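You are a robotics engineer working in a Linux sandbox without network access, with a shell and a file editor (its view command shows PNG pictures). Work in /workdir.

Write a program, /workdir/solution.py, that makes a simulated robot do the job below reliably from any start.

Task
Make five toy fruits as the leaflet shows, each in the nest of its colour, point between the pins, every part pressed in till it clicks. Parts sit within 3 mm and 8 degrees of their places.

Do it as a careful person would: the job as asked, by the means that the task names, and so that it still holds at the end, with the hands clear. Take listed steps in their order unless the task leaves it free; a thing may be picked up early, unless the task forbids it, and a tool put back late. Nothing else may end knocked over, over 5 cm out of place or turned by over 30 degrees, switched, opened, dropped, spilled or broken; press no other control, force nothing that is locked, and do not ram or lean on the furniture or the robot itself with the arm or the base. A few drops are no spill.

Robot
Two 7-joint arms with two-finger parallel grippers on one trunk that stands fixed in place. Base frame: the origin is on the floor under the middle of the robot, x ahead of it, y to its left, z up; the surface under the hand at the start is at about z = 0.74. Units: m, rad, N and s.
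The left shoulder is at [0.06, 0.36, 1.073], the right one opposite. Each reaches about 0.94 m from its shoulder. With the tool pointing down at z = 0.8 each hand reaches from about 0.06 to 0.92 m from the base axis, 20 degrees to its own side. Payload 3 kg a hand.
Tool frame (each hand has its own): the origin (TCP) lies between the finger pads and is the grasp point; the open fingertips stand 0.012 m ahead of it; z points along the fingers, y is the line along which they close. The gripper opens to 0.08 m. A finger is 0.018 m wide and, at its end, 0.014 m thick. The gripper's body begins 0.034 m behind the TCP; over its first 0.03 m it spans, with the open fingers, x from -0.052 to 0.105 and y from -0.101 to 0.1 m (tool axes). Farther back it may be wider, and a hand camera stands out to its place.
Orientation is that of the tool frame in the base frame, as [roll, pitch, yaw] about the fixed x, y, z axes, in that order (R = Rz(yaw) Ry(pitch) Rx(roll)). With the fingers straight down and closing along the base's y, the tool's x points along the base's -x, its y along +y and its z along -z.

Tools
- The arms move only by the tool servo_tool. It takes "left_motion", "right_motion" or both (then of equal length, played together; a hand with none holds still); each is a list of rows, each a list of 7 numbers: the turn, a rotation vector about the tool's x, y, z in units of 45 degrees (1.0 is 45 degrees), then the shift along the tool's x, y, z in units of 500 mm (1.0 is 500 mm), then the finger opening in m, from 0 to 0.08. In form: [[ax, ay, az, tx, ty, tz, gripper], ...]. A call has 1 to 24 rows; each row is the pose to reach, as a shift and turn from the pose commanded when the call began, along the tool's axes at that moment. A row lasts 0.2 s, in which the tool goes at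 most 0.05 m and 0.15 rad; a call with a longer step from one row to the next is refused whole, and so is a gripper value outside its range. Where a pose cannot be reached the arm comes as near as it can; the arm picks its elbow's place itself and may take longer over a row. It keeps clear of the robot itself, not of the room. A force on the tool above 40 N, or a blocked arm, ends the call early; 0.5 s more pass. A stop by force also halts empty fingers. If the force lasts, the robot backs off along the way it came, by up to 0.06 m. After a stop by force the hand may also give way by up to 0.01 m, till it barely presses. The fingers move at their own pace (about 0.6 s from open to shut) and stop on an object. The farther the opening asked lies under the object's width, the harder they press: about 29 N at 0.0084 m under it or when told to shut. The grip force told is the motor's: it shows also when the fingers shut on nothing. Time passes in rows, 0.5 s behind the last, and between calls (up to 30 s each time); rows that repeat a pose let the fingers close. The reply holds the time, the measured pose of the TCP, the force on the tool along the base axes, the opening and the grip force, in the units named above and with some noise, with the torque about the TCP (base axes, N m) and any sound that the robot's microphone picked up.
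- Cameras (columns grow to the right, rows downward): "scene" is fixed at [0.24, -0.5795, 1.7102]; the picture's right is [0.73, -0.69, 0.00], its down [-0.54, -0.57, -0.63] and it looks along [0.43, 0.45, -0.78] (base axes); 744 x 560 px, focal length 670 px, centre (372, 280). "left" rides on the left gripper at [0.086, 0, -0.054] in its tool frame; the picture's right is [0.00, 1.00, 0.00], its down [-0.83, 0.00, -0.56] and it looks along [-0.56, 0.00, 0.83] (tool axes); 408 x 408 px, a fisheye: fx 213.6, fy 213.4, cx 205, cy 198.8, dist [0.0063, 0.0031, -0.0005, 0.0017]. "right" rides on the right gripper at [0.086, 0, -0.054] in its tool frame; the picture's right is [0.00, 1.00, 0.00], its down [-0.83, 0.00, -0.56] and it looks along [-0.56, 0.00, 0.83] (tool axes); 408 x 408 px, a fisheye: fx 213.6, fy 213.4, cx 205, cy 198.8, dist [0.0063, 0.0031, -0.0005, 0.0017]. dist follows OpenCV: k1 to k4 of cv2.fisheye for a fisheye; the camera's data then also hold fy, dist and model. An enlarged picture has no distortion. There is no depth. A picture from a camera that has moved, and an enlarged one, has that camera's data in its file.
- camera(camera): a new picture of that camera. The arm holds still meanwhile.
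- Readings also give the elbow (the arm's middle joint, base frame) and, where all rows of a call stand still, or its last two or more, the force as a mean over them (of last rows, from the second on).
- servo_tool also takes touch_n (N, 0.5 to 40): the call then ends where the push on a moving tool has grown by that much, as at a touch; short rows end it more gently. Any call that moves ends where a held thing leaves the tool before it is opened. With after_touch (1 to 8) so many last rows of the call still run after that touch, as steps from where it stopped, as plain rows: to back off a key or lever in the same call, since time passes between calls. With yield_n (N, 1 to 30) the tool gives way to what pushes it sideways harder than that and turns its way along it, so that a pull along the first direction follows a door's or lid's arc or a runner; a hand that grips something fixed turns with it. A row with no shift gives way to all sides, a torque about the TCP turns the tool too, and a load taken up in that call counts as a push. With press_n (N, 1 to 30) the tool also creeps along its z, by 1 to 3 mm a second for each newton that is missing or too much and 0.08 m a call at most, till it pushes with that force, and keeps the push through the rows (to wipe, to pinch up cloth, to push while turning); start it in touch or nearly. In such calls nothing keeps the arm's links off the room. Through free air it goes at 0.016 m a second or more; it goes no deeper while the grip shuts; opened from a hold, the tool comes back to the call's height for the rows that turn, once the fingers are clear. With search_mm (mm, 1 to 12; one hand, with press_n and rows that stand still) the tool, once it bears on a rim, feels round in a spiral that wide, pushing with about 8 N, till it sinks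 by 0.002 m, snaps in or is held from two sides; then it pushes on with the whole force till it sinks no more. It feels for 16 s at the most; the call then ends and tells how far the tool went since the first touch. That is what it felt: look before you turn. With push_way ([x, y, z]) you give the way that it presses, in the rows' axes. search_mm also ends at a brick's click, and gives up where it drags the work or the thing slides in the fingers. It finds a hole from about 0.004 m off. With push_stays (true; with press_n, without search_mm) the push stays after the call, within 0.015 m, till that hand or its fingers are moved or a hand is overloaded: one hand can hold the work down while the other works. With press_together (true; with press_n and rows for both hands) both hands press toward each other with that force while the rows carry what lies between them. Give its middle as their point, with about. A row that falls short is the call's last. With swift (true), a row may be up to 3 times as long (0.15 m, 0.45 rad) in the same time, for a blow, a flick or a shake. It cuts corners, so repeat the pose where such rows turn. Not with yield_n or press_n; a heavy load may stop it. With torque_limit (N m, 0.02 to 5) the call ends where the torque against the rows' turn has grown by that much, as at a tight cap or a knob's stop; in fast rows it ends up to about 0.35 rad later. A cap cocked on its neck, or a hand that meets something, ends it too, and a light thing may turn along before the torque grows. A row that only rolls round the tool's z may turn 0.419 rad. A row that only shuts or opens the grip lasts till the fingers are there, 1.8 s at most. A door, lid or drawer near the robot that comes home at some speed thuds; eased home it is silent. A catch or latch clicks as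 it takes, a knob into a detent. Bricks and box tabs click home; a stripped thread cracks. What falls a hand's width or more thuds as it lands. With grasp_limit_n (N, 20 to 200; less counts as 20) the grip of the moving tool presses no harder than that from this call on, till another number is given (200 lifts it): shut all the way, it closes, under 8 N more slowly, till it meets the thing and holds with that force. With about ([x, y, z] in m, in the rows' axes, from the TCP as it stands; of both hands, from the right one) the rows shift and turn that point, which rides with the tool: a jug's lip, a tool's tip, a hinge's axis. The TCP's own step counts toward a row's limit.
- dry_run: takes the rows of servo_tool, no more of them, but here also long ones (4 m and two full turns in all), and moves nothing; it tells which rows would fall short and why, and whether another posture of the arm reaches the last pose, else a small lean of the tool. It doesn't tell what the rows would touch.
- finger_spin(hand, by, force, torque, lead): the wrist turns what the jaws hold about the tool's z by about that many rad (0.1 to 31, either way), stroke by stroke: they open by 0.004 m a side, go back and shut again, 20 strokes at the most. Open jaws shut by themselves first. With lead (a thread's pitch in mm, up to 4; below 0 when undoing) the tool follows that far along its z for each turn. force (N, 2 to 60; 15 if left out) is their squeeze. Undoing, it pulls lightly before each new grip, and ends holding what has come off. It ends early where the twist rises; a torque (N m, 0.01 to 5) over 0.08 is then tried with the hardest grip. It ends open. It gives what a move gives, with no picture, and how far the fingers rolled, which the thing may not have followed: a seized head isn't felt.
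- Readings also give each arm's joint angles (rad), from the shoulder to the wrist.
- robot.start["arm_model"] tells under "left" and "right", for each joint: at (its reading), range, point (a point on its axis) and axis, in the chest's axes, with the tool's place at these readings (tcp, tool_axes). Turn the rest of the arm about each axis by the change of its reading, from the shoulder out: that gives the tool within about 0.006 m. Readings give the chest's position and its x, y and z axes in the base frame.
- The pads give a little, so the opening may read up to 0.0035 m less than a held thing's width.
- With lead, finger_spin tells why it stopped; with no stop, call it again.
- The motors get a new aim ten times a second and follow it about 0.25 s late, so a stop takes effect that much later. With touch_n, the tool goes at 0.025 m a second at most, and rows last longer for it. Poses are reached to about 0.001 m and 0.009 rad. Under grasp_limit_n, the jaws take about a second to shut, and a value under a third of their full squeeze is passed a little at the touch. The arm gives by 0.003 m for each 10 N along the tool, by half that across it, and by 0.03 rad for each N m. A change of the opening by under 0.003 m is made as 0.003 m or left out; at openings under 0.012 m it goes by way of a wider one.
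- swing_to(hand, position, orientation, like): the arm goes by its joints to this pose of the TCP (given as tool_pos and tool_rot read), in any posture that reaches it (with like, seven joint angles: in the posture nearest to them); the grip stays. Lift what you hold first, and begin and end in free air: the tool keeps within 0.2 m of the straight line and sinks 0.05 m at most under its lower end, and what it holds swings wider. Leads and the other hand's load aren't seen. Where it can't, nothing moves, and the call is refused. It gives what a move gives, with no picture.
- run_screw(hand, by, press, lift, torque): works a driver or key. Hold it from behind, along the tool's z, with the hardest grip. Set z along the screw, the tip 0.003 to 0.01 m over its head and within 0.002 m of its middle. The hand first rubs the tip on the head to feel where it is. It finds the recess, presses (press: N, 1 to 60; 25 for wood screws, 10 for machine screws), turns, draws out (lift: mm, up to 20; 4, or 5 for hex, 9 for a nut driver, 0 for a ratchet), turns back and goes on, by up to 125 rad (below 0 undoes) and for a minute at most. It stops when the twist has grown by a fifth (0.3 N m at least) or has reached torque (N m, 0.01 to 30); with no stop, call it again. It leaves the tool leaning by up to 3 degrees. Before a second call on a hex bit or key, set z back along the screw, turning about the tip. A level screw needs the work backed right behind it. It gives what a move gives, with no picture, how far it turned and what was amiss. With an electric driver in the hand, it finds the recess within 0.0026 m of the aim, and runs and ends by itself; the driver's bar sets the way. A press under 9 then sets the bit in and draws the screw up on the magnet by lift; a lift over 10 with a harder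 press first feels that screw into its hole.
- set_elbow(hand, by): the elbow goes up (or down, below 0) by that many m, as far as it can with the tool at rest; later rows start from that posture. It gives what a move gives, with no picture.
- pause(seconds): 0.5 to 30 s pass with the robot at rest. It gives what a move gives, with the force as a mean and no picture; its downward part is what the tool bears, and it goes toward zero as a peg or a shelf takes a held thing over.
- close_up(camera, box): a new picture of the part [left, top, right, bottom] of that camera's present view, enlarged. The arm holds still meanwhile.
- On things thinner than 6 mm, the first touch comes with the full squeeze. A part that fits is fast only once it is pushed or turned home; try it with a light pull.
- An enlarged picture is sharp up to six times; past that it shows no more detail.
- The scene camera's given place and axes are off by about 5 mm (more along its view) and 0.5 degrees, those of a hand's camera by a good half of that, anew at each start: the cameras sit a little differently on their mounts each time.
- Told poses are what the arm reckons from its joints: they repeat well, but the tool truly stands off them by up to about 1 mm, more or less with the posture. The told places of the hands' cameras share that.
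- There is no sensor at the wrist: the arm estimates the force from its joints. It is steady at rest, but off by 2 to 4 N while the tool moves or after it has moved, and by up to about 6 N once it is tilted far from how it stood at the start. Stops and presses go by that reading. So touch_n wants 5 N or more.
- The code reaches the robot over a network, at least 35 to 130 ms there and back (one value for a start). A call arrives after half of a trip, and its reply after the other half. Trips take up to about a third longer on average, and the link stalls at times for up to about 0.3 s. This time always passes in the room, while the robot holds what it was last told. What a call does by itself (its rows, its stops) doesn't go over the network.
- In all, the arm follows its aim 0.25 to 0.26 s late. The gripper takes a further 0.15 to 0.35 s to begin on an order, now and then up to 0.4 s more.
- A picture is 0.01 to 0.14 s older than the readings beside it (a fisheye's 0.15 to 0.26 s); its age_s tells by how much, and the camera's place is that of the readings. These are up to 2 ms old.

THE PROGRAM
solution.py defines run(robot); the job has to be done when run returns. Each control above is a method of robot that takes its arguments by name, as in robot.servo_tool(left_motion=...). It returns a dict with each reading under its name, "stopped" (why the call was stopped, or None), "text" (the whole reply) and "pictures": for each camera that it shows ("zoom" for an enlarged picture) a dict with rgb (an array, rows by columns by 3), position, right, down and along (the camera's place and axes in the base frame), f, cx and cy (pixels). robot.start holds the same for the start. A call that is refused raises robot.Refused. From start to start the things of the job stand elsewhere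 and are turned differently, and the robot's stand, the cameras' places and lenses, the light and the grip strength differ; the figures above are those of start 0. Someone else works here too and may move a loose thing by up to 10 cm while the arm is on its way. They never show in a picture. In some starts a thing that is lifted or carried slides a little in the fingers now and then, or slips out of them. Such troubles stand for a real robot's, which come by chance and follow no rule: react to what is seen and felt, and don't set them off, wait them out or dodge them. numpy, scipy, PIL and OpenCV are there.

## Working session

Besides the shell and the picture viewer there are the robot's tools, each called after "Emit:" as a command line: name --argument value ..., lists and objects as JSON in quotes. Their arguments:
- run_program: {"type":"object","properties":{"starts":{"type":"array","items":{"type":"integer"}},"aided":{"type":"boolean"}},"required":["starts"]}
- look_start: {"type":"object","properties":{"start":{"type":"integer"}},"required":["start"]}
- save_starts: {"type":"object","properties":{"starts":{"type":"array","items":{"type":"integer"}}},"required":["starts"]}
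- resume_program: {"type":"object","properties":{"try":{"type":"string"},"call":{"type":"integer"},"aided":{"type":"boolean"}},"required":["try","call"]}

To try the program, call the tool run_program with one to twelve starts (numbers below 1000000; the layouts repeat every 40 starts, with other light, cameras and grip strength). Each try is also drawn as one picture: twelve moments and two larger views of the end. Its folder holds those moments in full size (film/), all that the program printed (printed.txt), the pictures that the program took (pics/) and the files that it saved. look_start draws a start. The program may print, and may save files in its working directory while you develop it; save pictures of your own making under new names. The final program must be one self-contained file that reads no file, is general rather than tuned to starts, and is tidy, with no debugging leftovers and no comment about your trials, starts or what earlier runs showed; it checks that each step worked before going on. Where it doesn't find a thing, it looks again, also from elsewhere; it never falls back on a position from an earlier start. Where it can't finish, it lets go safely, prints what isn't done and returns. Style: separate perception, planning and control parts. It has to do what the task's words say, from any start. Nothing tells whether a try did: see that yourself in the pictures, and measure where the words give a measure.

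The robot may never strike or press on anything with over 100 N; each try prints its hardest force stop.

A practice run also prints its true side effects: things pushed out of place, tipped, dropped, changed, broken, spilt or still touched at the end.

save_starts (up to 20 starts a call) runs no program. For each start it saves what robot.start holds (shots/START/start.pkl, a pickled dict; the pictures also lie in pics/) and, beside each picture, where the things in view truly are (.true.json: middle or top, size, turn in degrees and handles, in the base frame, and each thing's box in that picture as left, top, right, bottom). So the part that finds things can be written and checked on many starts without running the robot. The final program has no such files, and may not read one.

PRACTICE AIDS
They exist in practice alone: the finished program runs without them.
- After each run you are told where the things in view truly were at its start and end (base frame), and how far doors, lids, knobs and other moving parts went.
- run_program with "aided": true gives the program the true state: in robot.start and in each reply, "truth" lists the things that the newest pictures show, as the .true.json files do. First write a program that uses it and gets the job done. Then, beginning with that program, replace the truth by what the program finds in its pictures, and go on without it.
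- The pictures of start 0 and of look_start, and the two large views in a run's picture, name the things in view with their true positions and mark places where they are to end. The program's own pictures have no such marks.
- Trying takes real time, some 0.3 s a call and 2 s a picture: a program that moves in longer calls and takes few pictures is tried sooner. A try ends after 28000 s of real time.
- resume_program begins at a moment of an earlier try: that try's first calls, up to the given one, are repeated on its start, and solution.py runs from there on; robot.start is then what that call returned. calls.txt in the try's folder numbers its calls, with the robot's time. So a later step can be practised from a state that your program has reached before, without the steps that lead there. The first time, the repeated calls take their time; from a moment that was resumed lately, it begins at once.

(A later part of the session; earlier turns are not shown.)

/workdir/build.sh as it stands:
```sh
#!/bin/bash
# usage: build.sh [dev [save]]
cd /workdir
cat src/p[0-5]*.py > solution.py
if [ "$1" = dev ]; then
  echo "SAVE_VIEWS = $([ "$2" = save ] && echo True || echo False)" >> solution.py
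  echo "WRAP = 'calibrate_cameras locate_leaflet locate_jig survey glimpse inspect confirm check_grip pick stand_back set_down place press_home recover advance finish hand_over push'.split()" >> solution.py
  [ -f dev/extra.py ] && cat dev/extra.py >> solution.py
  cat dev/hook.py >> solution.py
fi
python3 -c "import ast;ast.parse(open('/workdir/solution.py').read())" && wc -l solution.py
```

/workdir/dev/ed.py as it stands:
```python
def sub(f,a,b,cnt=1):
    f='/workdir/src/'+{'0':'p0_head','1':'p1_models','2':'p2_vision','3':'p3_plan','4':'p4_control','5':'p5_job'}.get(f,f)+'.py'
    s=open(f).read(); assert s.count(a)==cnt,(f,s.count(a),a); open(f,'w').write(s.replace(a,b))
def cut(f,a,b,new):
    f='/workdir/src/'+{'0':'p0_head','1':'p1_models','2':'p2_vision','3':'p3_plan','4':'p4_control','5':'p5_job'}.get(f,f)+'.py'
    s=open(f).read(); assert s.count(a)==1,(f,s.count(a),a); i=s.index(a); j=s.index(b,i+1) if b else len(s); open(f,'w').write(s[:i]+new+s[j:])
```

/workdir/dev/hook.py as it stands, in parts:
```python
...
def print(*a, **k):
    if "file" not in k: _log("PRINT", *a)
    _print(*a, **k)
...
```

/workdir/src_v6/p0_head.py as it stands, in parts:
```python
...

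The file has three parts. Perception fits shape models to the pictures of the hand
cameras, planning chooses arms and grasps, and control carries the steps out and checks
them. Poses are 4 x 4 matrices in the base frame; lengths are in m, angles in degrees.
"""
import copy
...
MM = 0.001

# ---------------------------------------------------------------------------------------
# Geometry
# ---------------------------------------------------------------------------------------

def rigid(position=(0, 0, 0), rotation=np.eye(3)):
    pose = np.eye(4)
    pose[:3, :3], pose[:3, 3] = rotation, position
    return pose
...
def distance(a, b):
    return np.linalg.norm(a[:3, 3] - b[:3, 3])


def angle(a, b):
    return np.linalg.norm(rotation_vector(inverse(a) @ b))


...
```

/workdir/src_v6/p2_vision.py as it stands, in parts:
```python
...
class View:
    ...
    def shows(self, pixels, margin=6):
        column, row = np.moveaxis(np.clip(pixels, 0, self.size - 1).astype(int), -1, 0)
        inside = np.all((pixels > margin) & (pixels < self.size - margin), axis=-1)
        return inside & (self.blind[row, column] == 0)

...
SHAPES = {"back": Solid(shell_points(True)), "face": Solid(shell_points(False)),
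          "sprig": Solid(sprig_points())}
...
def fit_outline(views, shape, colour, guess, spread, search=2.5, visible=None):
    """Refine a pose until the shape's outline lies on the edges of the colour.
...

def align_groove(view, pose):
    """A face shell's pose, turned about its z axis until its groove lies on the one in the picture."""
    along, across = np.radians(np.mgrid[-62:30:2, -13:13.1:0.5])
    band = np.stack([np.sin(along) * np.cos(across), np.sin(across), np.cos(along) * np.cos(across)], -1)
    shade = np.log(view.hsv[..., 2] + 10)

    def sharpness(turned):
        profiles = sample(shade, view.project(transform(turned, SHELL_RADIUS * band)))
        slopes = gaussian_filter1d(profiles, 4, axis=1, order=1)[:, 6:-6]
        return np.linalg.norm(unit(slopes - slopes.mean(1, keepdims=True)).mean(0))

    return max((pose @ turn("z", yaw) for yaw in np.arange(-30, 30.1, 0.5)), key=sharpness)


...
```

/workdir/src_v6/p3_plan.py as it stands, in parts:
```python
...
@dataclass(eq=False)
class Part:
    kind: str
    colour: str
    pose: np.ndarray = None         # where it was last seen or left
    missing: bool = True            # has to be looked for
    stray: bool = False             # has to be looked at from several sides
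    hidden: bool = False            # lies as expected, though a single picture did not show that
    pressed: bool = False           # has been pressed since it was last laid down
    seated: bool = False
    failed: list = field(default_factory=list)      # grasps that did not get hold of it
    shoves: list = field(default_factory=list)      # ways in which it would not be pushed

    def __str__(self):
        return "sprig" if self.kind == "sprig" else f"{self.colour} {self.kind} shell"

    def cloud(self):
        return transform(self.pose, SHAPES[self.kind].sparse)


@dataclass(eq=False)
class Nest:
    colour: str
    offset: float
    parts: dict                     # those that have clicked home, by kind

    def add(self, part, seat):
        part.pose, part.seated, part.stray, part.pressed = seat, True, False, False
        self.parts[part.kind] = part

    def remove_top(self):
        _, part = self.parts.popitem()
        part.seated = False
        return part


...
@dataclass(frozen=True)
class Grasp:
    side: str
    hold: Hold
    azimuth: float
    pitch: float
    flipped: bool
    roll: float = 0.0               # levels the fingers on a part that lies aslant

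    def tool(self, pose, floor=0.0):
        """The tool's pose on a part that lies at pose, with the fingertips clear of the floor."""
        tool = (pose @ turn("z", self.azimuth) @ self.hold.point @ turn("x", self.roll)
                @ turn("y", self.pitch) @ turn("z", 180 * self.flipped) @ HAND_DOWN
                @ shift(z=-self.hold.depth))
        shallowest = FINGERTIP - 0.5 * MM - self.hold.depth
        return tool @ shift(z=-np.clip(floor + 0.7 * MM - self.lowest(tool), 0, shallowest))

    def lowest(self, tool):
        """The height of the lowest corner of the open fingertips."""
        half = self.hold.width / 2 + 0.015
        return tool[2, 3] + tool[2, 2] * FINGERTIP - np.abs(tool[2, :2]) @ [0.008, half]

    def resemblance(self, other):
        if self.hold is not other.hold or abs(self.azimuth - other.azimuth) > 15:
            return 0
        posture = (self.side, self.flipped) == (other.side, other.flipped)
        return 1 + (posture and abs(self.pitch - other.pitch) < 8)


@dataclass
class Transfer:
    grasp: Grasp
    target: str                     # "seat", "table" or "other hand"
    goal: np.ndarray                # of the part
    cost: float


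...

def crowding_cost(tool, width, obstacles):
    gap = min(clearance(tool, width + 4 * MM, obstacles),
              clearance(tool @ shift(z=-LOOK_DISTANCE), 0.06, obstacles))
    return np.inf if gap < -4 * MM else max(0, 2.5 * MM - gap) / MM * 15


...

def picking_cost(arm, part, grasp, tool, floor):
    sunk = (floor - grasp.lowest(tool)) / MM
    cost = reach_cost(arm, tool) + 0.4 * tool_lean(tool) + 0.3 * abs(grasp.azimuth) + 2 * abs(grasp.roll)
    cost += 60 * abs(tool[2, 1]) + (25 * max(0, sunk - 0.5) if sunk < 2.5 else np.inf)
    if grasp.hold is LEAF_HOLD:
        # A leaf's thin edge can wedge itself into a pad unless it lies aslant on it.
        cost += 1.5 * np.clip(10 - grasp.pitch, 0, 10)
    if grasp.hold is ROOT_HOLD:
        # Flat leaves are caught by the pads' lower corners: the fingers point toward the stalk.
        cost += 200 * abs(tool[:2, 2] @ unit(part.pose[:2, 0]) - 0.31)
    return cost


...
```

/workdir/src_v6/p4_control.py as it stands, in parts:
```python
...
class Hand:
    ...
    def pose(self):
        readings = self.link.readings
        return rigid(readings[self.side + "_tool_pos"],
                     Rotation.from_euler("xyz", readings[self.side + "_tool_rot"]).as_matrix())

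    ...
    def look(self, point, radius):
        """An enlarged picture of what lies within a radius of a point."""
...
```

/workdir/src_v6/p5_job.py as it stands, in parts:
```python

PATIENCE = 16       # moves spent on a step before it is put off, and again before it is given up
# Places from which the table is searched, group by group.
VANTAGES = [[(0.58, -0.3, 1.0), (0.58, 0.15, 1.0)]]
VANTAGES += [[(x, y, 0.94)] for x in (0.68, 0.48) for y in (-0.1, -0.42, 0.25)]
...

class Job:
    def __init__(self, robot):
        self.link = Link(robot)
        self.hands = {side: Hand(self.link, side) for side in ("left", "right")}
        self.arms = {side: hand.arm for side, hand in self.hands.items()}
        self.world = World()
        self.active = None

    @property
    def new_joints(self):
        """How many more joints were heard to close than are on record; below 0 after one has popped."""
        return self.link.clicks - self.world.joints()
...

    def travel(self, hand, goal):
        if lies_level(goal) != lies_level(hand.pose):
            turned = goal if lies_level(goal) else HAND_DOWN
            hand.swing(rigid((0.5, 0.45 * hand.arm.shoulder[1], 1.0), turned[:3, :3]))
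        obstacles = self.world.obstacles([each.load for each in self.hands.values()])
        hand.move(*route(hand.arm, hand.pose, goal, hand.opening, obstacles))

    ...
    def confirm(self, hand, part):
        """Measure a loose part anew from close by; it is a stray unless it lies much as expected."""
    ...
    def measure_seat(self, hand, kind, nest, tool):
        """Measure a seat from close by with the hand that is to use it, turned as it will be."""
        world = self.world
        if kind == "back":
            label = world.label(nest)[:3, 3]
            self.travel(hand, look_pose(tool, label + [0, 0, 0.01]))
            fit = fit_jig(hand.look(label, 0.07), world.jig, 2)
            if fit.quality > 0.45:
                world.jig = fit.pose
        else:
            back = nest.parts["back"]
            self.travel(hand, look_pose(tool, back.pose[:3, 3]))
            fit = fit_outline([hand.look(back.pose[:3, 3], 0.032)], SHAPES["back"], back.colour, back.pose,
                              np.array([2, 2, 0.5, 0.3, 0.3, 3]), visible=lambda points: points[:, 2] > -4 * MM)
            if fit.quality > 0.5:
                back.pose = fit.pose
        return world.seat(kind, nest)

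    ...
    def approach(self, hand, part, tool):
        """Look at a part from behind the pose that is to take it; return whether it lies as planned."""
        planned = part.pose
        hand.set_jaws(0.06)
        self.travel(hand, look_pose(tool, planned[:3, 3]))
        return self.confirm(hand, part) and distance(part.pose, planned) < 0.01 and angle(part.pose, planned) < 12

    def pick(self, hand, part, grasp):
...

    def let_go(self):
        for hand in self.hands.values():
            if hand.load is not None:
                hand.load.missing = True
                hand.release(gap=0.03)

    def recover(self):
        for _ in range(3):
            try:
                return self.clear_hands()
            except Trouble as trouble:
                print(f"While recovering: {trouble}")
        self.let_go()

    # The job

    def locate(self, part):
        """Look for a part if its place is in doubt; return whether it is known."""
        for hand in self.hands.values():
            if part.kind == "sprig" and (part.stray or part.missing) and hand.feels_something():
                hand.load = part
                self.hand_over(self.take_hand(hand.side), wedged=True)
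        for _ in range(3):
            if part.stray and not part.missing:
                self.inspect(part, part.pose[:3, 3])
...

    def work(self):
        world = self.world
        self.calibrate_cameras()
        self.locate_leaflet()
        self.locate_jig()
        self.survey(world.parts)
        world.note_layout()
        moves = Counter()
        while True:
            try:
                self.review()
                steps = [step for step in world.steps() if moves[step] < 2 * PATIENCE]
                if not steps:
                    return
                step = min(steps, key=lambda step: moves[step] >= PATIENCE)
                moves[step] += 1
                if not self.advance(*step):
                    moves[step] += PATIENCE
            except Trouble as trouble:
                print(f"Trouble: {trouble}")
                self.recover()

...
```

```bash
cd /workdir/dev && python3 - <<'E'
from ed import *
sub('5','''            fit = fit_outline([hand.look(back.pose[:3, 3], 0.032)], SHAPES["back"], back.colour, back.pose,
                              np.array([2, 2, 0.5, 0.3, 0.3, 3]), visible=lambda points: points[:, 2] > -4 * MM)
''','''            fit = fit_nested_back(hand.look(back.pose[:3, 3], 0.032), back.colour, back.pose)
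''')
sub('2','''def align_groove(view, pose):''','''def fit_nested_back(view, colour, guess):
    """The fit of a back shell that sits in its nest, above which only its rim shows."""
    return fit_outline([view], SHAPES["back"], colour, guess, np.array([2, 2, 0.5, 0.3, 0.3, 3]),
                       visible=lambda points: points[:, 2] > -4 * MM)


def align_groove(view, pose):''')
sub('5','''        return self.confirm(hand, part) and distance(part.pose, planned) < 0.01 and angle(part.pose, planned) < 12
''','''        seen = self.confirm(hand, part)
        return seen and distance(part.pose, planned) < 0.01 and angle(part.pose, planned) < 12
''')
sub('5','''

PATIENCE = 16 ''','''

# ---------------------------------------------------------------------------------------
# The job: perception, planning and control put together
# ---------------------------------------------------------------------------------------

PATIENCE = 16 ''')
sub('5','''    # The job

''','''    # Working through the leaflet

''')
sub('5','''class Job:
    def __init__''','''class Job:
    """Makes one move at a time, and looks again before the next."""

    def __init__''')
sub('5','''        except Trouble as trouble:
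            print(f"Not done: {trouble}")
''','''        except Exception as error:
            print(f"Not done: {error}")
''')
sub('3','''class Grasp:
    side: str''','''class Grasp:
    """A hold as one hand takes it; the angles turn the tool from straight above the part."""
    side: str''')
sub('3','''class Transfer:
    grasp''','''class Transfer:
    """One pick and the place to which the part is then taken."""
    grasp''')
sub('3','''class Part:
    kind''','''class Part:
    """A shell or a sprig, with what is known of it."""
    kind''')
sub('3','''class Nest:
    colour: str
    offset: float
''','''class Nest:
    colour: str
    offset: float                   # to the left of the jig's middle
''')
sub('3','''def picking_cost(arm, part, grasp, tool, floor):
''','''def picking_cost(arm, part, grasp, tool, floor):
    """How risky a grasp is: upright, level fingers that stay off the floor are best."""
''')
sub('3','''def crowding_cost(tool, width, obstacles):
''','''def crowding_cost(tool, width, obstacles):
    """How tight the room is for the hand, at a part and where it stands to look at it."""
''')
sub('5','''    def travel(self, hand, goal):
''','''    def travel(self, hand, goal):
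        """Go to a pose by a way that clears the things on the table."""
''')
sub('5','''    def work(self):
''','''    def work(self):
        """Find everything, then take the leaflet's steps until all are done or given up."""
''')
sub('5','''    def let_go(self):
''','''    def let_go(self):
        """The last resort: open every hand that holds something."""
''')
sub('0','''The file has three parts. Perception fits shape models to the pictures of the hand
cameras, planning chooses arms and grasps, and control carries the steps out and checks
them. Poses are 4 x 4 matrices in the base frame; lengths are in m, angles in degrees.
''','''Perception fits shape models to the pictures of the hand cameras, planning chooses arms and
grasps, and control moves the hands. The job at the end of the file puts them together: a
part counts as fitted once it has been seen on its seat and heard to click.

Poses are 4 x 4 matrices in the base frame; lengths are in m, angles in degrees.
''')
E
cd .. && ./build.sh dev && rm -rf src_v6 && cp -r src src_v6
```

```text
1979 solution.py
```

Emit:
run_program --starts '[132,133,134,135,136,137,138,139,160,163,167,171]'

```text
start 132: the program ran to its end; ended at 1171 s after 760 calls; force stops 0; side effects: none; picture: runs/067_start132/film.png
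truly, at the start (base frame, m): orange back shell middle [0.716, 0.326, 0.752], turned -79.0 degrees; dark leaf sprig middle [0.813, 0.051, 0.758], turned -93.0 degrees; orange face shell middle [0.59, -0.334, 0.768], turned -89.0 degrees; yellow back shell middle [0.817, 0.233, 0.752], turned -119.0 degrees; dark leaf sprig middle [0.806, -0.009, 0.758], turned -104.0 degrees; yellow face shell middle [0.659, -0.337, 0.768], turned -34.0 degrees; red back shell middle [0.706, 0.266, 0.752], turned -34.0 degrees; dark leaf sprig middle [0.798, -0.071, 0.758], turned -95.0 degrees; red face shell middle [0.529, -0.354, 0.768], turned -59.0 degrees; purple back shell middle [0.821, 0.297, 0.752], turned 56.0 degrees; dark leaf sprig middle [0.791, -0.134, 0.758], turned -89.0 degrees; purple face shell middle [0.563, -0.412, 0.768], turned -119.0 degrees; green back shell middle [0.765, 0.277, 0.752], turned -164.0 degrees; dark leaf sprig middle [0.784, -0.194, 0.758], turned -100.0 degrees; green face shell middle [0.623, -0.388, 0.768], turned -54.0 degrees; small steel tray middle [0.762, 0.28, 0.747], turned -14.0 degrees
truly, at the end (base frame, m): orange back shell middle [0.678, 0.09, 0.762], turned -91.0 degrees; dark leaf sprig middle [0.655, 0.09, 0.771], turned -90.0 degrees; orange face shell middle [0.678, 0.09, 0.78], turned -90.0 degrees; yellow back shell middle [0.678, 0.028, 0.762], turned -89.0 degrees; dark leaf sprig middle [0.655, 0.027, 0.771], turned -89.0 degrees; yellow face shell middle [0.678, 0.028, 0.78], turned -89.0 degrees; red back shell middle [0.678, -0.034, 0.762], turned -91.0 degrees; dark leaf sprig middle [0.655, -0.034, 0.771], turned -90.0 degrees; red face shell middle [0.678, -0.034, 0.78], turned -91.0 degrees; purple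 back shell middle [0.678, -0.096, 0.762], turned -92.0 degrees; dark leaf sprig middle [0.655, -0.095, 0.771], turned -92.0 degrees; purple face shell middle [0.678, -0.096, 0.78], turned -91.0 degrees; green back shell middle [0.678, -0.158, 0.762], turned -92.0 degrees; dark leaf sprig middle [0.655, -0.157, 0.771], turned -91.0 degrees; green face shell middle [0.678, -0.158, 0.78], turned -93.0 degrees; peg board middle [0.595, -0.363, 0.756], turned -69.0 degrees
All five fruits are made.
calls 760 time 1170.8 elbow -0.4489 256

start 133: the program ran to its end; ended at 1983 s after 1068 calls; force stops 0; side effects: none; picture: runs/067_start133/film.png
truly, at the start (base frame, m): orange back shell middle [0.612, 0.117, 0.752], turned -42.0 degrees; dark leaf sprig middle [0.845, -0.081, 0.758], turned -88.0 degrees; orange face shell middle [0.701, -0.487, 0.768], turned -90.0 degrees; yellow back shell middle [0.749, 0.102, 0.752], turned -82.0 degrees; dark leaf sprig middle [0.842, -0.141, 0.758], turned -99.0 degrees; yellow face shell middle [0.77, -0.49, 0.768], turned -35.0 degrees; red back shell middle [0.64, 0.063, 0.752], turned 3.0 degrees; dark leaf sprig middle [0.84, -0.204, 0.758], turned -90.0 degrees; red face shell middle [0.64, -0.505, 0.768], turned -60.0 degrees; purple back shell middle [0.713, 0.157, 0.752], turned 93.0 degrees; dark leaf sprig middle [0.837, -0.267, 0.758], turned -84.0 degrees; purple face shell middle [0.673, -0.564, 0.768], turned -120.0 degrees; green back shell middle [0.68, 0.106, 0.752], turned -127.0 degrees; dark leaf sprig middle [0.834, -0.328, 0.758], turned -95.0 degrees; green face shell middle [0.734, -0.541, 0.768], turned -55.0 degrees; small steel tray middle [0.676, 0.107, 0.747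], turned 23.0 degrees
truly, at the end (base frame, m): orange back shell middle [0.678, -0.06, 0.762], turned -90.0 degrees; dark leaf sprig middle [0.655, -0.06, 0.771], turned -88.0 degrees; orange face shell middle [0.678, -0.06, 0.78], turned -90.0 degrees; yellow back shell middle [0.678, -0.122, 0.762], turned -87.0 degrees; dark leaf sprig middle [0.873, -0.124, 0.753], turned -65.0 degrees; yellow face shell middle [0.77, -0.49, 0.768], turned -35.0 degrees; dark leaf sprig middle [0.655, -0.184, 0.771], turned -91.0 degrees; red face shell middle [0.678, -0.184, 0.78], turned -92.0 degrees; purple back shell middle [0.678, -0.246, 0.762], turned -90.0 degrees; dark leaf sprig middle [0.655, -0.246, 0.771], turned -89.0 degrees; purple face shell middle [0.678, -0.246, 0.78], turned -90.0 degrees; green back shell middle [0.678, -0.308, 0.762], turned -89.0 degrees; dark leaf sprig middle [0.655, -0.309, 0.771], turned -89.0 degrees; green face shell middle [0.678, -0.308, 0.78], turned -89.0 degrees; peg board middle [0.706, -0.516, 0.756], turned -70.0 degrees; blender jug middle [0.615, 0.7, 0.776], turned -90.0 degrees
Trouble: the fingers met something beside the sprig
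Trouble: the fingers met something beside the sprig
Trouble: the fingers met something beside the sprig
Trouble: the fingers met something beside the sprig
Trouble: the fingers met something beside the sprig
Trouble: the fingers met something beside the sprig
Trouble: the fingers met something beside the sprig
Trouble: the fingers met something beside the sprig
Trouble: the fingers met something beside the sprig
Trouble: the fingers missed the sprig
Trouble: neither hand can take the sprig
Trouble: neither hand can take the sprig
Trouble: neither hand can take the sprig
Trouble: neither hand can take the sprig
Trouble: neither hand can take the sprig
Trouble: neither hand can take the sprig
Trouble: neither hand can take the sprig
Trouble: neither hand can take the sprig
Trouble: neither hand can take the sprig
Trouble: neither hand can take the sprig
Trouble: neither hand can take the sprig
Trouble: neither hand can take the sprig
Trouble: neither hand can take the sprig
Trouble: neither hand can take the sprig
Trouble: neither hand can take the sprig
Trouble: neither hand can take the sprig
Trouble: neither hand can take the sprig
Trouble: neither hand can take the sprig
Trouble: neither hand can take the sprig
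Not done: yellow sprig, yellow face
calls 1068 time 1983.4 elbow -0.4561 805

start 134: the program ran to its end; ended at 1116 s after 738 calls; force stops 1, the hardest at 40 N; side effects: none; picture: runs/067_start134/film.png
truly, at the start (base frame, m): orange back shell middle [0.624, 0.119, 0.752], turned -48.0 degrees; dark leaf sprig middle [0.894, -0.107, 0.758], turned -105.0 degrees; orange face shell middle [0.738, -0.489, 0.768], turned -137.0 degrees; yellow back shell middle [0.758, 0.092, 0.752], turned -88.0 degrees; dark leaf sprig middle [0.874, -0.164, 0.758], turned -116.0 degrees; yellow face shell middle [0.782, -0.542, 0.768], turned -82.0 degrees; red back shell middle [0.646, 0.063, 0.752], turned -3.0 degrees; dark leaf sprig middle [0.854, -0.224, 0.758], turned -107.0 degrees; red face shell middle [0.682, -0.457, 0.768], turned -107.0 degrees; purple back shell middle [0.728, 0.149, 0.752], turned 87.0 degrees; dark leaf sprig middle [0.834, -0.284, 0.758], turned -101.0 degrees; purple face shell middle [0.662, -0.521, 0.768], turned -167.0 degrees; green back shell middle [0.69, 0.102, 0.752], turned -133.0 degrees; dark leaf sprig middle [0.815, -0.341, 0.758], turned -112.0 degrees; green face shell middle [0.72, -0.55, 0.768], turned -102.0 degrees; sprig rest middle [0.854, -0.224, 0.748], turned -109.0 degrees
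truly, at the end (base frame, m): orange back shell middle [0.728, -0.06, 0.762], turned -93.0 degrees; dark leaf sprig middle [0.705, -0.059, 0.771], turned -91.0 degrees; orange face shell middle [0.728, -0.06, 0.78], turned -92.0 degrees; yellow back shell middle [0.728, -0.122, 0.762], turned -89.0 degrees; dark leaf sprig middle [0.705, -0.122, 0.771], turned -89.0 degrees; yellow face shell middle [0.728, -0.122, 0.78], turned -91.0 degrees; dark leaf sprig middle [0.705, -0.184, 0.771], turned -91.0 degrees; red face shell middle [0.728, -0.184, 0.78], turned -93.0 degrees; purple back shell middle [0.728, -0.246, 0.762], turned -93.0 degrees; dark leaf sprig middle [0.705, -0.245, 0.771], turned -90.0 degrees; purple face shell middle [0.728, -0.246, 0.78], turned -91.0 degrees; green back shell middle [0.728, -0.308, 0.762], turned -90.0 degrees; dark leaf sprig middle [0.705, -0.308, 0.771], turned -89.0 degrees; green face shell middle [0.728, -0.308, 0.78], turned -90.0 degrees; peg board middle [0.72, -0.512, 0.756], turned -117.0 degrees; blender jug middle [0.665, 0.7, 0.776], turned -90.0 degrees
Trouble: the right arm stopped in row 9 (right hand): the held thing left the tool; the commanded pose is now the measured one
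All five fruits are made.
calls 738 time 1116.1 elbow -0.4311 608

start 135: the program ran to its end; ended at 1476 s after 924 calls; force stops 0; side effects: none; picture: runs/067_start135/film.png
truly, at the start (base frame, m): orange back shell middle [0.747, 0.171, 0.752], turned -95.0 degrees; dark leaf sprig middle [0.822, -0.098, 0.758], turned -91.0 degrees; orange face shell middle [0.621, -0.462, 0.768], turned -92.0 degrees; yellow back shell middle [0.817, 0.053, 0.752], turned -135.0 degrees; dark leaf sprig middle [0.816, -0.158, 0.758], turned -102.0 degrees; yellow face shell middle [0.69, -0.468, 0.768], turned -37.0 degrees; red back shell middle [0.72, 0.116, 0.752], turned -50.0 degrees; dark leaf sprig middle [0.811, -0.221, 0.758], turned -93.0 degrees; red face shell middle [0.559, -0.479, 0.768], turned -62.0 degrees; purple back shell middle [0.839, 0.114, 0.752], turned 40.0 degrees; dark leaf sprig middle [0.805, -0.283, 0.758], turned -87.0 degrees; purple face shell middle [0.591, -0.539, 0.768], turned -122.0 degrees; green back shell middle [0.779, 0.11, 0.752], turned 180.0 degrees; dark leaf sprig middle [0.799, -0.344, 0.758], turned -98.0 degrees; green face shell middle [0.652, -0.517, 0.768], turned -57.0 degrees; sprig rest middle [0.811, -0.221, 0.748], turned -95.0 degrees
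truly, at the end (base frame, m): orange back shell middle [0.678, -0.06, 0.762], turned -94.0 degrees; dark leaf sprig middle [0.655, -0.059, 0.771], turned -92.0 degrees; orange face shell middle [0.678, -0.06, 0.78], turned -92.0 degrees; yellow back shell middle [0.678, -0.122, 0.762], turned -89.0 degrees; dark leaf sprig middle [0.655, -0.122, 0.771], turned -93.0 degrees; yellow face shell middle [0.678, -0.122, 0.78], turned -92.0 degrees; red back shell middle [0.678, -0.184, 0.762], turned -90.0 degrees; dark leaf sprig middle [0.655, -0.184, 0.771], turned -90.0 degrees; red face shell middle [0.678, -0.184, 0.78], turned -90.0 degrees; purple back shell middle [0.678, -0.246, 0.762], turned -88.0 degrees; dark leaf sprig middle [0.655, -0.247, 0.771], turned -88.0 degrees; purple face shell middle [0.678, -0.246, 0.78], turned -89.0 degrees; green back shell middle [0.678, -0.308, 0.762], turned -89.0 degrees; dark leaf sprig middle [0.655, -0.308, 0.771], turned -90.0 degrees; green face shell middle [0.678, -0.308, 0.78], turned -91.0 degrees; peg board middle [0.625, -0.491, 0.756], turned -72.0 degrees
The sprig of the purple fruit was not found.
All five fruits are made.
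calls 924 time 1476.2 elbow -0.47 899

start 136: the program ran to its end; ended at 1026 s after 674 calls; force stops 0; side effects: none; picture: runs/067_start136/film.png
truly, at the start (base frame, m): orange back shell middle [0.656, 0.139, 0.752], turned -83.0 degrees; dark leaf sprig middle [0.728, -0.068, 0.758], turned -84.0 degrees; orange face shell middle [0.554, -0.456, 0.768], turned -108.0 degrees; yellow back shell middle [0.75, 0.039, 0.752], turned -123.0 degrees; dark leaf sprig middle [0.731, -0.128, 0.758], turned -95.0 degrees; yellow face shell middle [0.619, -0.481, 0.768], turned -53.0 degrees; red back shell middle [0.641, 0.08, 0.752], turned -38.0 degrees; dark leaf sprig middle [0.733, -0.191, 0.758], turned -86.0 degrees; red face shell middle [0.49, -0.455, 0.768], turned -78.0 degrees; purple back shell middle [0.758, 0.103, 0.752], turned 52.0 degrees; dark leaf sprig middle [0.736, -0.254, 0.758], turned -80.0 degrees; purple face shell middle [0.504, -0.521, 0.768], turned -138.0 degrees; green back shell middle [0.701, 0.086, 0.752], turned -168.0 degrees; dark leaf sprig middle [0.738, -0.315, 0.758], turned -91.0 degrees; green face shell middle [0.569, -0.518, 0.768], turned -73.0 degrees; sprig rest middle [0.733, -0.191, 0.748], turned -88.0 degrees
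truly, at the end (base frame, m): orange back shell middle [0.628, -0.06, 0.762], turned -91.0 degrees; dark leaf sprig middle [0.605, -0.06, 0.771], turned -89.0 degrees; orange face shell middle [0.628, -0.06, 0.78], turned -90.0 degrees; yellow back shell middle [0.628, -0.122, 0.762], turned -90.0 degrees; dark leaf sprig middle [0.605, -0.122, 0.771], turned -92.0 degrees; yellow face shell middle [0.628, -0.122, 0.78], turned -89.0 degrees; red back shell middle [0.628, -0.184, 0.762], turned -88.0 degrees; dark leaf sprig middle [0.605, -0.185, 0.771], turned -89.0 degrees; red face shell middle [0.628, -0.184, 0.78], turned -89.0 degrees; purple back shell middle [0.628, -0.246, 0.762], turned -88.0 degrees; dark leaf sprig middle [0.605, -0.247, 0.771], turned -88.0 degrees; purple face shell middle [0.628, -0.246, 0.78], turned -88.0 degrees; green back shell middle [0.628, -0.308, 0.762], turned -90.0 degrees; dark leaf sprig middle [0.605, -0.308, 0.771], turned -90.0 degrees; green face shell middle [0.628, -0.308, 0.78], turned -90.0 degrees; peg board middle [0.55, -0.485, 0.756], turned -88.0 degrees
Trouble: the orange face shell slipped out of the fingers
All five fruits are made.
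calls 674 time 1025.7 elbow -0.423 648

start 137: the program ran to its end; ended at 1176 s after 783 calls; force stops 0; side effects: none; picture: runs/067_start137/film.png
truly, at the start (base frame, m): orange back shell middle [0.682, 0.073, 0.752], turned -62.0 degrees; dark leaf sprig middle [0.78, -0.108, 0.758], turned -86.0 degrees; orange face shell middle [0.555, -0.454, 0.768], turned -131.0 degrees; yellow back shell middle [0.805, 0.013, 0.752], turned -102.0 degrees; dark leaf sprig middle [0.781, -0.169, 0.758], turned -97.0 degrees; yellow face shell middle [0.605, -0.502, 0.768], turned -76.0 degrees; red back shell middle [0.689, 0.013, 0.752], turned -17.0 degrees; dark leaf sprig middle [0.781, -0.232, 0.758], turned -88.0 degrees; red face shell middle [0.497, -0.427, 0.768], turned -101.0 degrees; purple back shell middle [0.79, 0.076, 0.752], turned 73.0 degrees; dark leaf sprig middle [0.782, -0.295, 0.758], turned -82.0 degrees; purple face shell middle [0.483, -0.494, 0.768], turned -161.0 degrees; green back shell middle [0.742, 0.04, 0.752], turned -147.0 degrees; dark leaf sprig middle [0.782, -0.355, 0.758], turned -93.0 degrees; green face shell middle [0.544, -0.516, 0.768], turned -96.0 degrees; peg board middle [0.54, -0.479, 0.756], turned -111.0 degrees
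truly, at the end (base frame, m): orange back shell middle [0.628, -0.11, 0.762], turned -90.0 degrees; dark leaf sprig middle [0.605, -0.11, 0.771], turned -90.0 degrees; orange face shell middle [0.628, -0.11, 0.78], turned -90.0 degrees; yellow back shell middle [0.628, -0.172, 0.762], turned -90.0 degrees; dark leaf sprig middle [0.605, -0.172, 0.771], turned -92.0 degrees; yellow face shell middle [0.628, -0.172, 0.78], turned -90.0 degrees; red back shell middle [0.628, -0.234, 0.762], turned -89.0 degrees; dark leaf sprig middle [0.605, -0.234, 0.771], turned -90.0 degrees; red face shell middle [0.628, -0.234, 0.78], turned -91.0 degrees; purple back shell middle [0.628, -0.296, 0.762], turned -88.0 degrees; dark leaf sprig middle [0.605, -0.297, 0.771], turned -88.0 degrees; purple face shell middle [0.628, -0.296, 0.78], turned -89.0 degrees; green back shell middle [0.628, -0.358, 0.762], turned -93.0 degrees; dark leaf sprig middle [0.605, -0.357, 0.771], turned -91.0 degrees; green face shell middle [0.628, -0.358, 0.78], turned -91.0 degrees; peg board middle [0.54, -0.479, 0.756], turned -111.0 degrees
All five fruits are made.
calls 783 time 1176.0 elbow -0.426 783

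start 138: the program ran to its end; ended at 1848 s after 1116 calls; force stops 2, the hardest at 40 N; side effects: none; picture: runs/067_start138/film.png
truly, at the start (base frame, m): orange back shell middle [0.493, 0.231, 0.752], turned -30.0 degrees; dark leaf sprig middle [0.745, 0.089, 0.758], turned -86.0 degrees; orange face shell middle [0.649, -0.315, 0.768], turned -141.0 degrees; yellow back shell middle [0.629, 0.245, 0.752], turned -70.0 degrees; dark leaf sprig middle [0.745, 0.029, 0.758], turned -97.0 degrees; yellow face shell middle [0.689, -0.371, 0.768], turned -86.0 degrees; red back shell middle [0.531, 0.183, 0.752], turned 15.0 degrees; dark leaf sprig middle [0.745, -0.034, 0.758], turned -88.0 degrees; red face shell middle [0.597, -0.279, 0.768], turned -111.0 degrees; purple back shell middle [0.583, 0.29, 0.752], turned 105.0 degrees; dark leaf sprig middle [0.745, -0.097, 0.758], turned -82.0 degrees; purple face shell middle [0.571, -0.341, 0.768], turned -171.0 degrees; green back shell middle [0.562, 0.235, 0.752], turned -115.0 degrees; dark leaf sprig middle [0.745, -0.158, 0.758], turned -93.0 degrees; green face shell middle [0.627, -0.374, 0.768], turned -106.0 degrees; sprig rest middle [0.745, -0.034, 0.748], turned -90.0 degrees
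truly, at the end (base frame, m): orange back shell middle [0.628, 0.09, 0.762], turned -91.0 degrees; dark leaf sprig middle [0.605, 0.09, 0.771], turned -90.0 degrees; orange face shell middle [0.628, 0.09, 0.78], turned -92.0 degrees; yellow back shell middle [0.628, 0.028, 0.762], turned -89.0 degrees; dark leaf sprig middle [0.605, 0.028, 0.771], turned -90.0 degrees; yellow face shell middle [0.628, 0.028, 0.78], turned -90.0 degrees; red back shell middle [0.628, -0.034, 0.762], turned -88.0 degrees; dark leaf sprig middle [0.605, -0.034, 0.771], turned -90.0 degrees; red face shell middle [0.628, -0.034, 0.78], turned -92.0 degrees; purple back shell middle [0.628, -0.096, 0.762], turned -90.0 degrees; dark leaf sprig middle [0.605, -0.096, 0.771], turned -90.0 degrees; purple face shell middle [0.628, -0.096, 0.78], turned -94.0 degrees; green back shell middle [0.628, -0.158, 0.762], turned -89.0 degrees; dark leaf sprig middle [0.605, -0.158, 0.771], turned -89.0 degrees; green face shell middle [0.628, -0.158, 0.78], turned -89.0 degrees; peg board middle [0.63, -0.337, 0.756], turned -121.0 degrees
Trouble: the right arm stopped in row 8 (right hand): the held thing left the tool; the commanded pose is now the measured one
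Trouble: the right arm stopped in row 4 (right hand): the held thing left the tool; the commanded pose is now the measured one
Trouble: the fingers missed the sprig
Trouble: the fingers met something beside the sprig
Trouble: the fingers met something beside the sprig
Trouble: the fingers met something beside the sprig
Trouble: the fingers met something beside the sprig
Trouble: the fingers met something beside the sprig
Trouble: the fingers met something beside the sprig
Trouble: the fingers met something beside the sprig
Trouble: the fingers met something beside the sprig
Trouble: the fingers met something beside the sprig
Trouble: the fingers missed the sprig
Trouble: the fingers met something beside the sprig
Trouble: the fingers met something beside the sprig
Trouble: the fingers missed the sprig
Trouble: the fingers missed the sprig
Trouble: the fingers met something beside the sprig
Trouble: the fingers missed the sprig
All five fruits are made.
calls 1116 time 1848.1 elbow -0.437 585

start 139: the program ran to its end; ended at 868 s after 586 calls; force stops 0; side effects: none; picture: runs/067_start139/film.png
truly, at the start (base frame, m): orange back shell middle [0.548, 0.132, 0.752], turned -65.0 degrees; dark leaf sprig middle [0.78, -0.037, 0.758], turned -85.0 degrees; orange face shell middle [0.74, -0.427, 0.768], turned -116.0 degrees; yellow back shell middle [0.669, 0.067, 0.752], turned -105.0 degrees; dark leaf sprig middle [0.781, -0.097, 0.758], turned -96.0 degrees; yellow face shell middle [0.8, -0.461, 0.768], turned -61.0 degrees; red back shell middle [0.553, 0.072, 0.752], turned -20.0 degrees; dark leaf sprig middle [0.782, -0.161, 0.758], turned -87.0 degrees; red face shell middle [0.677, -0.416, 0.768], turned -86.0 degrees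; purple back shell middle [0.657, 0.131, 0.752], turned 70.0 degrees; dark leaf sprig middle [0.783, -0.224, 0.758], turned -81.0 degrees; purple face shell middle [0.68, -0.484, 0.768], turned -146.0 degrees; green back shell middle [0.607, 0.097, 0.752], turned -150.0 degrees; dark leaf sprig middle [0.784, -0.284, 0.758], turned -92.0 degrees; green face shell middle [0.745, -0.49, 0.768], turned -81.0 degrees; small steel tray middle [0.604, 0.099, 0.747], turned 0.0 degrees
truly, at the end (base frame, m): orange back shell middle [0.628, -0.06, 0.762], turned -89.0 degrees; dark leaf sprig middle [0.605, -0.06, 0.771], turned -90.0 degrees; orange face shell middle [0.628, -0.06, 0.78], turned -89.0 degrees; yellow back shell middle [0.628, -0.122, 0.762], turned -90.0 degrees; dark leaf sprig middle [0.605, -0.122, 0.771], turned -91.0 degrees; yellow face shell middle [0.628, -0.122, 0.78], turned -91.0 degrees; red back shell middle [0.628, -0.184, 0.762], turned -92.0 degrees; dark leaf sprig middle [0.605, -0.184, 0.771], turned -90.0 degrees; red face shell middle [0.628, -0.184, 0.78], turned -89.0 degrees; purple back shell middle [0.628, -0.246, 0.762], turned -88.0 degrees; dark leaf sprig middle [0.605, -0.247, 0.771], turned -89.0 degrees; purple face shell middle [0.628, -0.246, 0.78], turned -89.0 degrees; green back shell middle [0.628, -0.308, 0.762], turned -92.0 degrees; dark leaf sprig middle [0.605, -0.307, 0.771], turned -91.0 degrees; green face shell middle [0.628, -0.308, 0.78], turned -92.0 degrees; blender jug middle [0.565, 0.7, 0.776], turned -90.0 degrees
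All five fruits are made.
calls 586 time 867.6 elbow -0.415 561

start 160: the program ran to its end; ended at 1227 s after 770 calls; force stops 0; side effects: none; picture: runs/067_start160/film.png
truly, at the start (base frame, m): orange back shell middle [0.614, 0.143, 0.752], turned -50.0 degrees; dark leaf sprig middle [0.813, -0.034, 0.758], turned -76.0 degrees; orange face shell middle [0.836, -0.474, 0.768], turned -118.0 degrees; yellow back shell middle [0.747, 0.11, 0.752], turned -90.0 degrees; dark leaf sprig middle [0.823, -0.094, 0.758], turned -87.0 degrees; yellow face shell middle [0.895, -0.51, 0.768], turned -63.0 degrees; red back shell middle [0.633, 0.086, 0.752], turned -5.0 degrees; dark leaf sprig middle [0.834, -0.156, 0.758], turned -78.0 degrees; red face shell middle [0.774, -0.461, 0.768], turned -88.0 degrees; purple back shell middle [0.719, 0.169, 0.752], turned 85.0 degrees; dark leaf sprig middle [0.844, -0.218, 0.758], turned -72.0 degrees; purple face shell middle [0.775, -0.529, 0.768], turned -148.0 degrees; green back shell middle [0.68, 0.123, 0.752], turned -135.0 degrees; dark leaf sprig middle [0.854, -0.278, 0.758], turned -83.0 degrees; green face shell middle [0.839, -0.537, 0.768], turned -83.0 degrees; sprig rest middle [0.833, -0.156, 0.748], turned -80.0 degrees
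truly, at the end (base frame, m): orange back shell middle [0.728, -0.06, 0.762], turned -88.0 degrees; dark leaf sprig middle [0.705, -0.06, 0.771], turned -91.0 degrees; orange face shell middle [0.728, -0.06, 0.78], turned -87.0 degrees; yellow back shell middle [0.728, -0.122, 0.762], turned -90.0 degrees; dark leaf sprig middle [0.705, -0.122, 0.771], turned -93.0 degrees; yellow face shell middle [0.728, -0.122, 0.78], turned -89.0 degrees; red back shell middle [0.728, -0.184, 0.762], turned -91.0 degrees; dark leaf sprig middle [0.705, -0.184, 0.771], turned -92.0 degrees; red face shell middle [0.728, -0.184, 0.78], turned -90.0 degrees; purple back shell middle [0.728, -0.246, 0.762], turned -90.0 degrees; dark leaf sprig middle [0.705, -0.246, 0.771], turned -92.0 degrees; purple face shell middle [0.728, -0.246, 0.78], turned -91.0 degrees; green back shell middle [0.728, -0.308, 0.762], turned -90.0 degrees; dark leaf sprig middle [0.705, -0.308, 0.771], turned -93.0 degrees; green face shell middle [0.728, -0.308, 0.78], turned -91.0 degrees; blender jug middle [0.665, 0.7, 0.776], turned -90.0 degrees
All five fruits are made.
calls 770 time 1226.6 elbow -0.5251 609

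start 163: the program ran to its end; ended at 1130 s after 739 calls; force stops 0; side effects: none; picture: runs/067_start163/film.png
truly, at the start (base frame, m): orange back shell middle [0.657, 0.139, 0.752], turned -70.0 degrees; dark leaf sprig middle [0.778, -0.061, 0.758], turned -87.0 degrees; orange face shell middle [0.831, -0.408, 0.768], turned -97.0 degrees; yellow back shell middle [0.771, 0.064, 0.752], turned -110.0 degrees; dark leaf sprig middle [0.777, -0.122, 0.758], turned -98.0 degrees; yellow face shell middle [0.899, -0.42, 0.768], turned -42.0 degrees; red back shell middle [0.656, 0.079, 0.752], turned -25.0 degrees; dark leaf sprig middle [0.775, -0.185, 0.758], turned -89.0 degrees; red face shell middle [0.768, -0.418, 0.768], turned -67.0 degrees; purple back shell middle [0.765, 0.128, 0.752], turned 65.0 degrees; dark leaf sprig middle [0.774, -0.248, 0.758], turned -83.0 degrees; purple face shell middle [0.794, -0.481, 0.768], turned -127.0 degrees; green back shell middle [0.712, 0.099, 0.752], turned -155.0 degrees; dark leaf sprig middle [0.772, -0.308, 0.758], turned -94.0 degrees; green face shell middle [0.857, -0.466, 0.768], turned -62.0 degrees; small steel tray middle [0.709, 0.102, 0.747], turned -5.0 degrees
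truly, at the end (base frame, m): orange back shell middle [0.678, -0.06, 0.762], turned -89.0 degrees; dark leaf sprig middle [0.655, -0.06, 0.771], turned -91.0 degrees; orange face shell middle [0.678, -0.06, 0.78], turned -89.0 degrees; yellow back shell middle [0.678, -0.122, 0.762], turned -90.0 degrees; dark leaf sprig middle [0.655, -0.122, 0.771], turned -91.0 degrees; yellow face shell middle [0.678, -0.122, 0.78], turned -91.0 degrees; red back shell middle [0.678, -0.184, 0.762], turned -90.0 degrees; dark leaf sprig middle [0.655, -0.184, 0.771], turned -92.0 degrees; red face shell middle [0.678, -0.184, 0.78], turned -90.0 degrees; purple back shell middle [0.678, -0.246, 0.762], turned -90.0 degrees; dark leaf sprig middle [0.655, -0.246, 0.771], turned -92.0 degrees; purple face shell middle [0.678, -0.246, 0.78], turned -88.0 degrees; green back shell middle [0.678, -0.308, 0.762], turned -88.0 degrees; dark leaf sprig middle [0.655, -0.309, 0.771], turned -90.0 degrees; green face shell middle [0.678, -0.308, 0.78], turned -91.0 degrees; blender jug middle [0.615, 0.7, 0.776], turned -90.0 degrees
All five fruits are made.
calls 739 time 1130.0 elbow -0.4781 368

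start 167: the program ran to its end; ended at 1370 s after 849 calls; force stops 0; side effects: none; picture: runs/067_start167/film.png
truly, at the start (base frame, m): orange back shell middle [0.506, 0.132, 0.752], turned -79.0 degrees; dark leaf sprig middle [0.779, -0.048, 0.758], turned -93.0 degrees; orange face shell middle [0.632, -0.484, 0.768], turned -130.0 degrees; yellow back shell middle [0.607, 0.039, 0.752], turned -119.0 degrees; dark leaf sprig middle [0.771, -0.108, 0.758], turned -104.0 degrees; yellow face shell middle [0.683, -0.531, 0.768], turned -75.0 degrees; red back shell middle [0.496, 0.072, 0.752], turned -34.0 degrees; dark leaf sprig middle [0.763, -0.171, 0.758], turned -95.0 degrees; red face shell middle [0.573, -0.459, 0.768], turned -100.0 degrees; purple back shell middle [0.611, 0.104, 0.752], turned 56.0 degrees; dark leaf sprig middle [0.755, -0.233, 0.758], turned -89.0 degrees; purple face shell middle [0.561, -0.526, 0.768], turned -160.0 degrees; green back shell middle [0.554, 0.083, 0.752], turned -164.0 degrees; dark leaf sprig middle [0.747, -0.293, 0.758], turned -100.0 degrees; green face shell middle [0.622, -0.546, 0.768], turned -95.0 degrees; small steel tray middle [0.552, 0.087, 0.747], turned -14.0 degrees
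truly, at the end (base frame, m): orange back shell middle [0.628, -0.11, 0.762], turned -90.0 degrees; dark leaf sprig middle [0.605, -0.11, 0.771], turned -89.0 degrees; orange face shell middle [0.628, -0.11, 0.78], turned -90.0 degrees; yellow back shell middle [0.628, -0.172, 0.762], turned -90.0 degrees; dark leaf sprig middle [0.605, -0.172, 0.771], turned -90.0 degrees; yellow face shell middle [0.628, -0.172, 0.78], turned -93.0 degrees; red back shell middle [0.628, -0.234, 0.762], turned -91.0 degrees; dark leaf sprig middle [0.605, -0.234, 0.771], turned -90.0 degrees; red face shell middle [0.628, -0.234, 0.78], turned -92.0 degrees; dark leaf sprig middle [0.605, -0.296, 0.771], turned -90.0 degrees; purple face shell middle [0.628, -0.296, 0.78], turned -89.0 degrees; green back shell middle [0.628, -0.358, 0.762], turned -88.0 degrees; dark leaf sprig middle [0.605, -0.359, 0.771], turned -89.0 degrees; green face shell middle [0.628, -0.358, 0.78], turned -88.0 degrees; peg board middle [0.618, -0.509, 0.756], turned -110.0 degrees; blender jug middle [0.565, 0.65, 0.776], turned -90.0 degrees
Trouble: the orange face shell has shifted in the fingers
Trouble: the red back shell slipped out of the fingers
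Trouble: swing_to was refused: it found no way there; nothing moved
Trouble: the fingers missed the sprig
Trouble: the red face shell has shifted in the fingers
All five fruits are made.
calls 849 time 1370.0 elbow -0.4259 825

start 171: the program ran to its end; ended at 998 s after 687 calls; force stops 0; side effects: none; picture: runs/067_start171/film.png
truly, at the start (base frame, m): orange back shell middle [0.569, 0.256, 0.752], turned -34.0 degrees; dark leaf sprig middle [0.759, 0.019, 0.758], turned -87.0 degrees; orange face shell middle [0.731, -0.35, 0.768], turned -97.0 degrees; yellow back shell middle [0.706, 0.26, 0.752], turned -74.0 degrees; dark leaf sprig middle [0.759, -0.042, 0.758], turned -98.0 degrees; yellow face shell middle [0.799, -0.362, 0.768], turned -42.0 degrees; red back shell middle [0.604, 0.206, 0.752], turned 11.0 degrees; dark leaf sprig middle [0.758, -0.105, 0.758], turned -89.0 degrees; red face shell middle [0.668, -0.361, 0.768], turned -67.0 degrees; purple back shell middle [0.664, 0.309, 0.752], turned 101.0 degrees; dark leaf sprig middle [0.757, -0.168, 0.758], turned -83.0 degrees; purple face shell middle [0.694, -0.424, 0.768], turned -127.0 degrees; green back shell middle [0.638, 0.255, 0.752], turned -119.0 degrees; dark leaf sprig middle [0.757, -0.228, 0.758], turned -94.0 degrees; green face shell middle [0.757, -0.408, 0.768], turned -62.0 degrees; sprig rest middle [0.758, -0.105, 0.748], turned -91.0 degrees
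truly, at the end (base frame, m): orange back shell middle [0.678, 0.04, 0.762], turned -90.0 degrees; dark leaf sprig middle [0.655, 0.04, 0.771], turned -91.0 degrees; orange face shell middle [0.678, 0.04, 0.78], turned -90.0 degrees; yellow back shell middle [0.678, -0.022, 0.762], turned -92.0 degrees; dark leaf sprig middle [0.655, -0.021, 0.771], turned -92.0 degrees; yellow face shell middle [0.678, -0.022, 0.78], turned -91.0 degrees; red back shell middle [0.678, -0.084, 0.762], turned -90.0 degrees; dark leaf sprig middle [0.655, -0.084, 0.771], turned -89.0 degrees; red face shell middle [0.678, -0.084, 0.78], turned -90.0 degrees; purple back shell middle [0.678, -0.146, 0.762], turned -90.0 degrees; dark leaf sprig middle [0.655, -0.146, 0.771], turned -91.0 degrees; purple face shell middle [0.678, -0.146, 0.78], turned -90.0 degrees; green back shell middle [0.678, -0.208, 0.762], turned -87.0 degrees; dark leaf sprig middle [0.655, -0.209, 0.771], turned -87.0 degrees; green face shell middle [0.678, -0.208, 0.78], turned -90.0 degrees; small steel tray middle [0.634, 0.255, 0.747], turned 31.0 degrees
All five fruits are made.
calls 687 time 998.4 elbow -0.4421 193
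```

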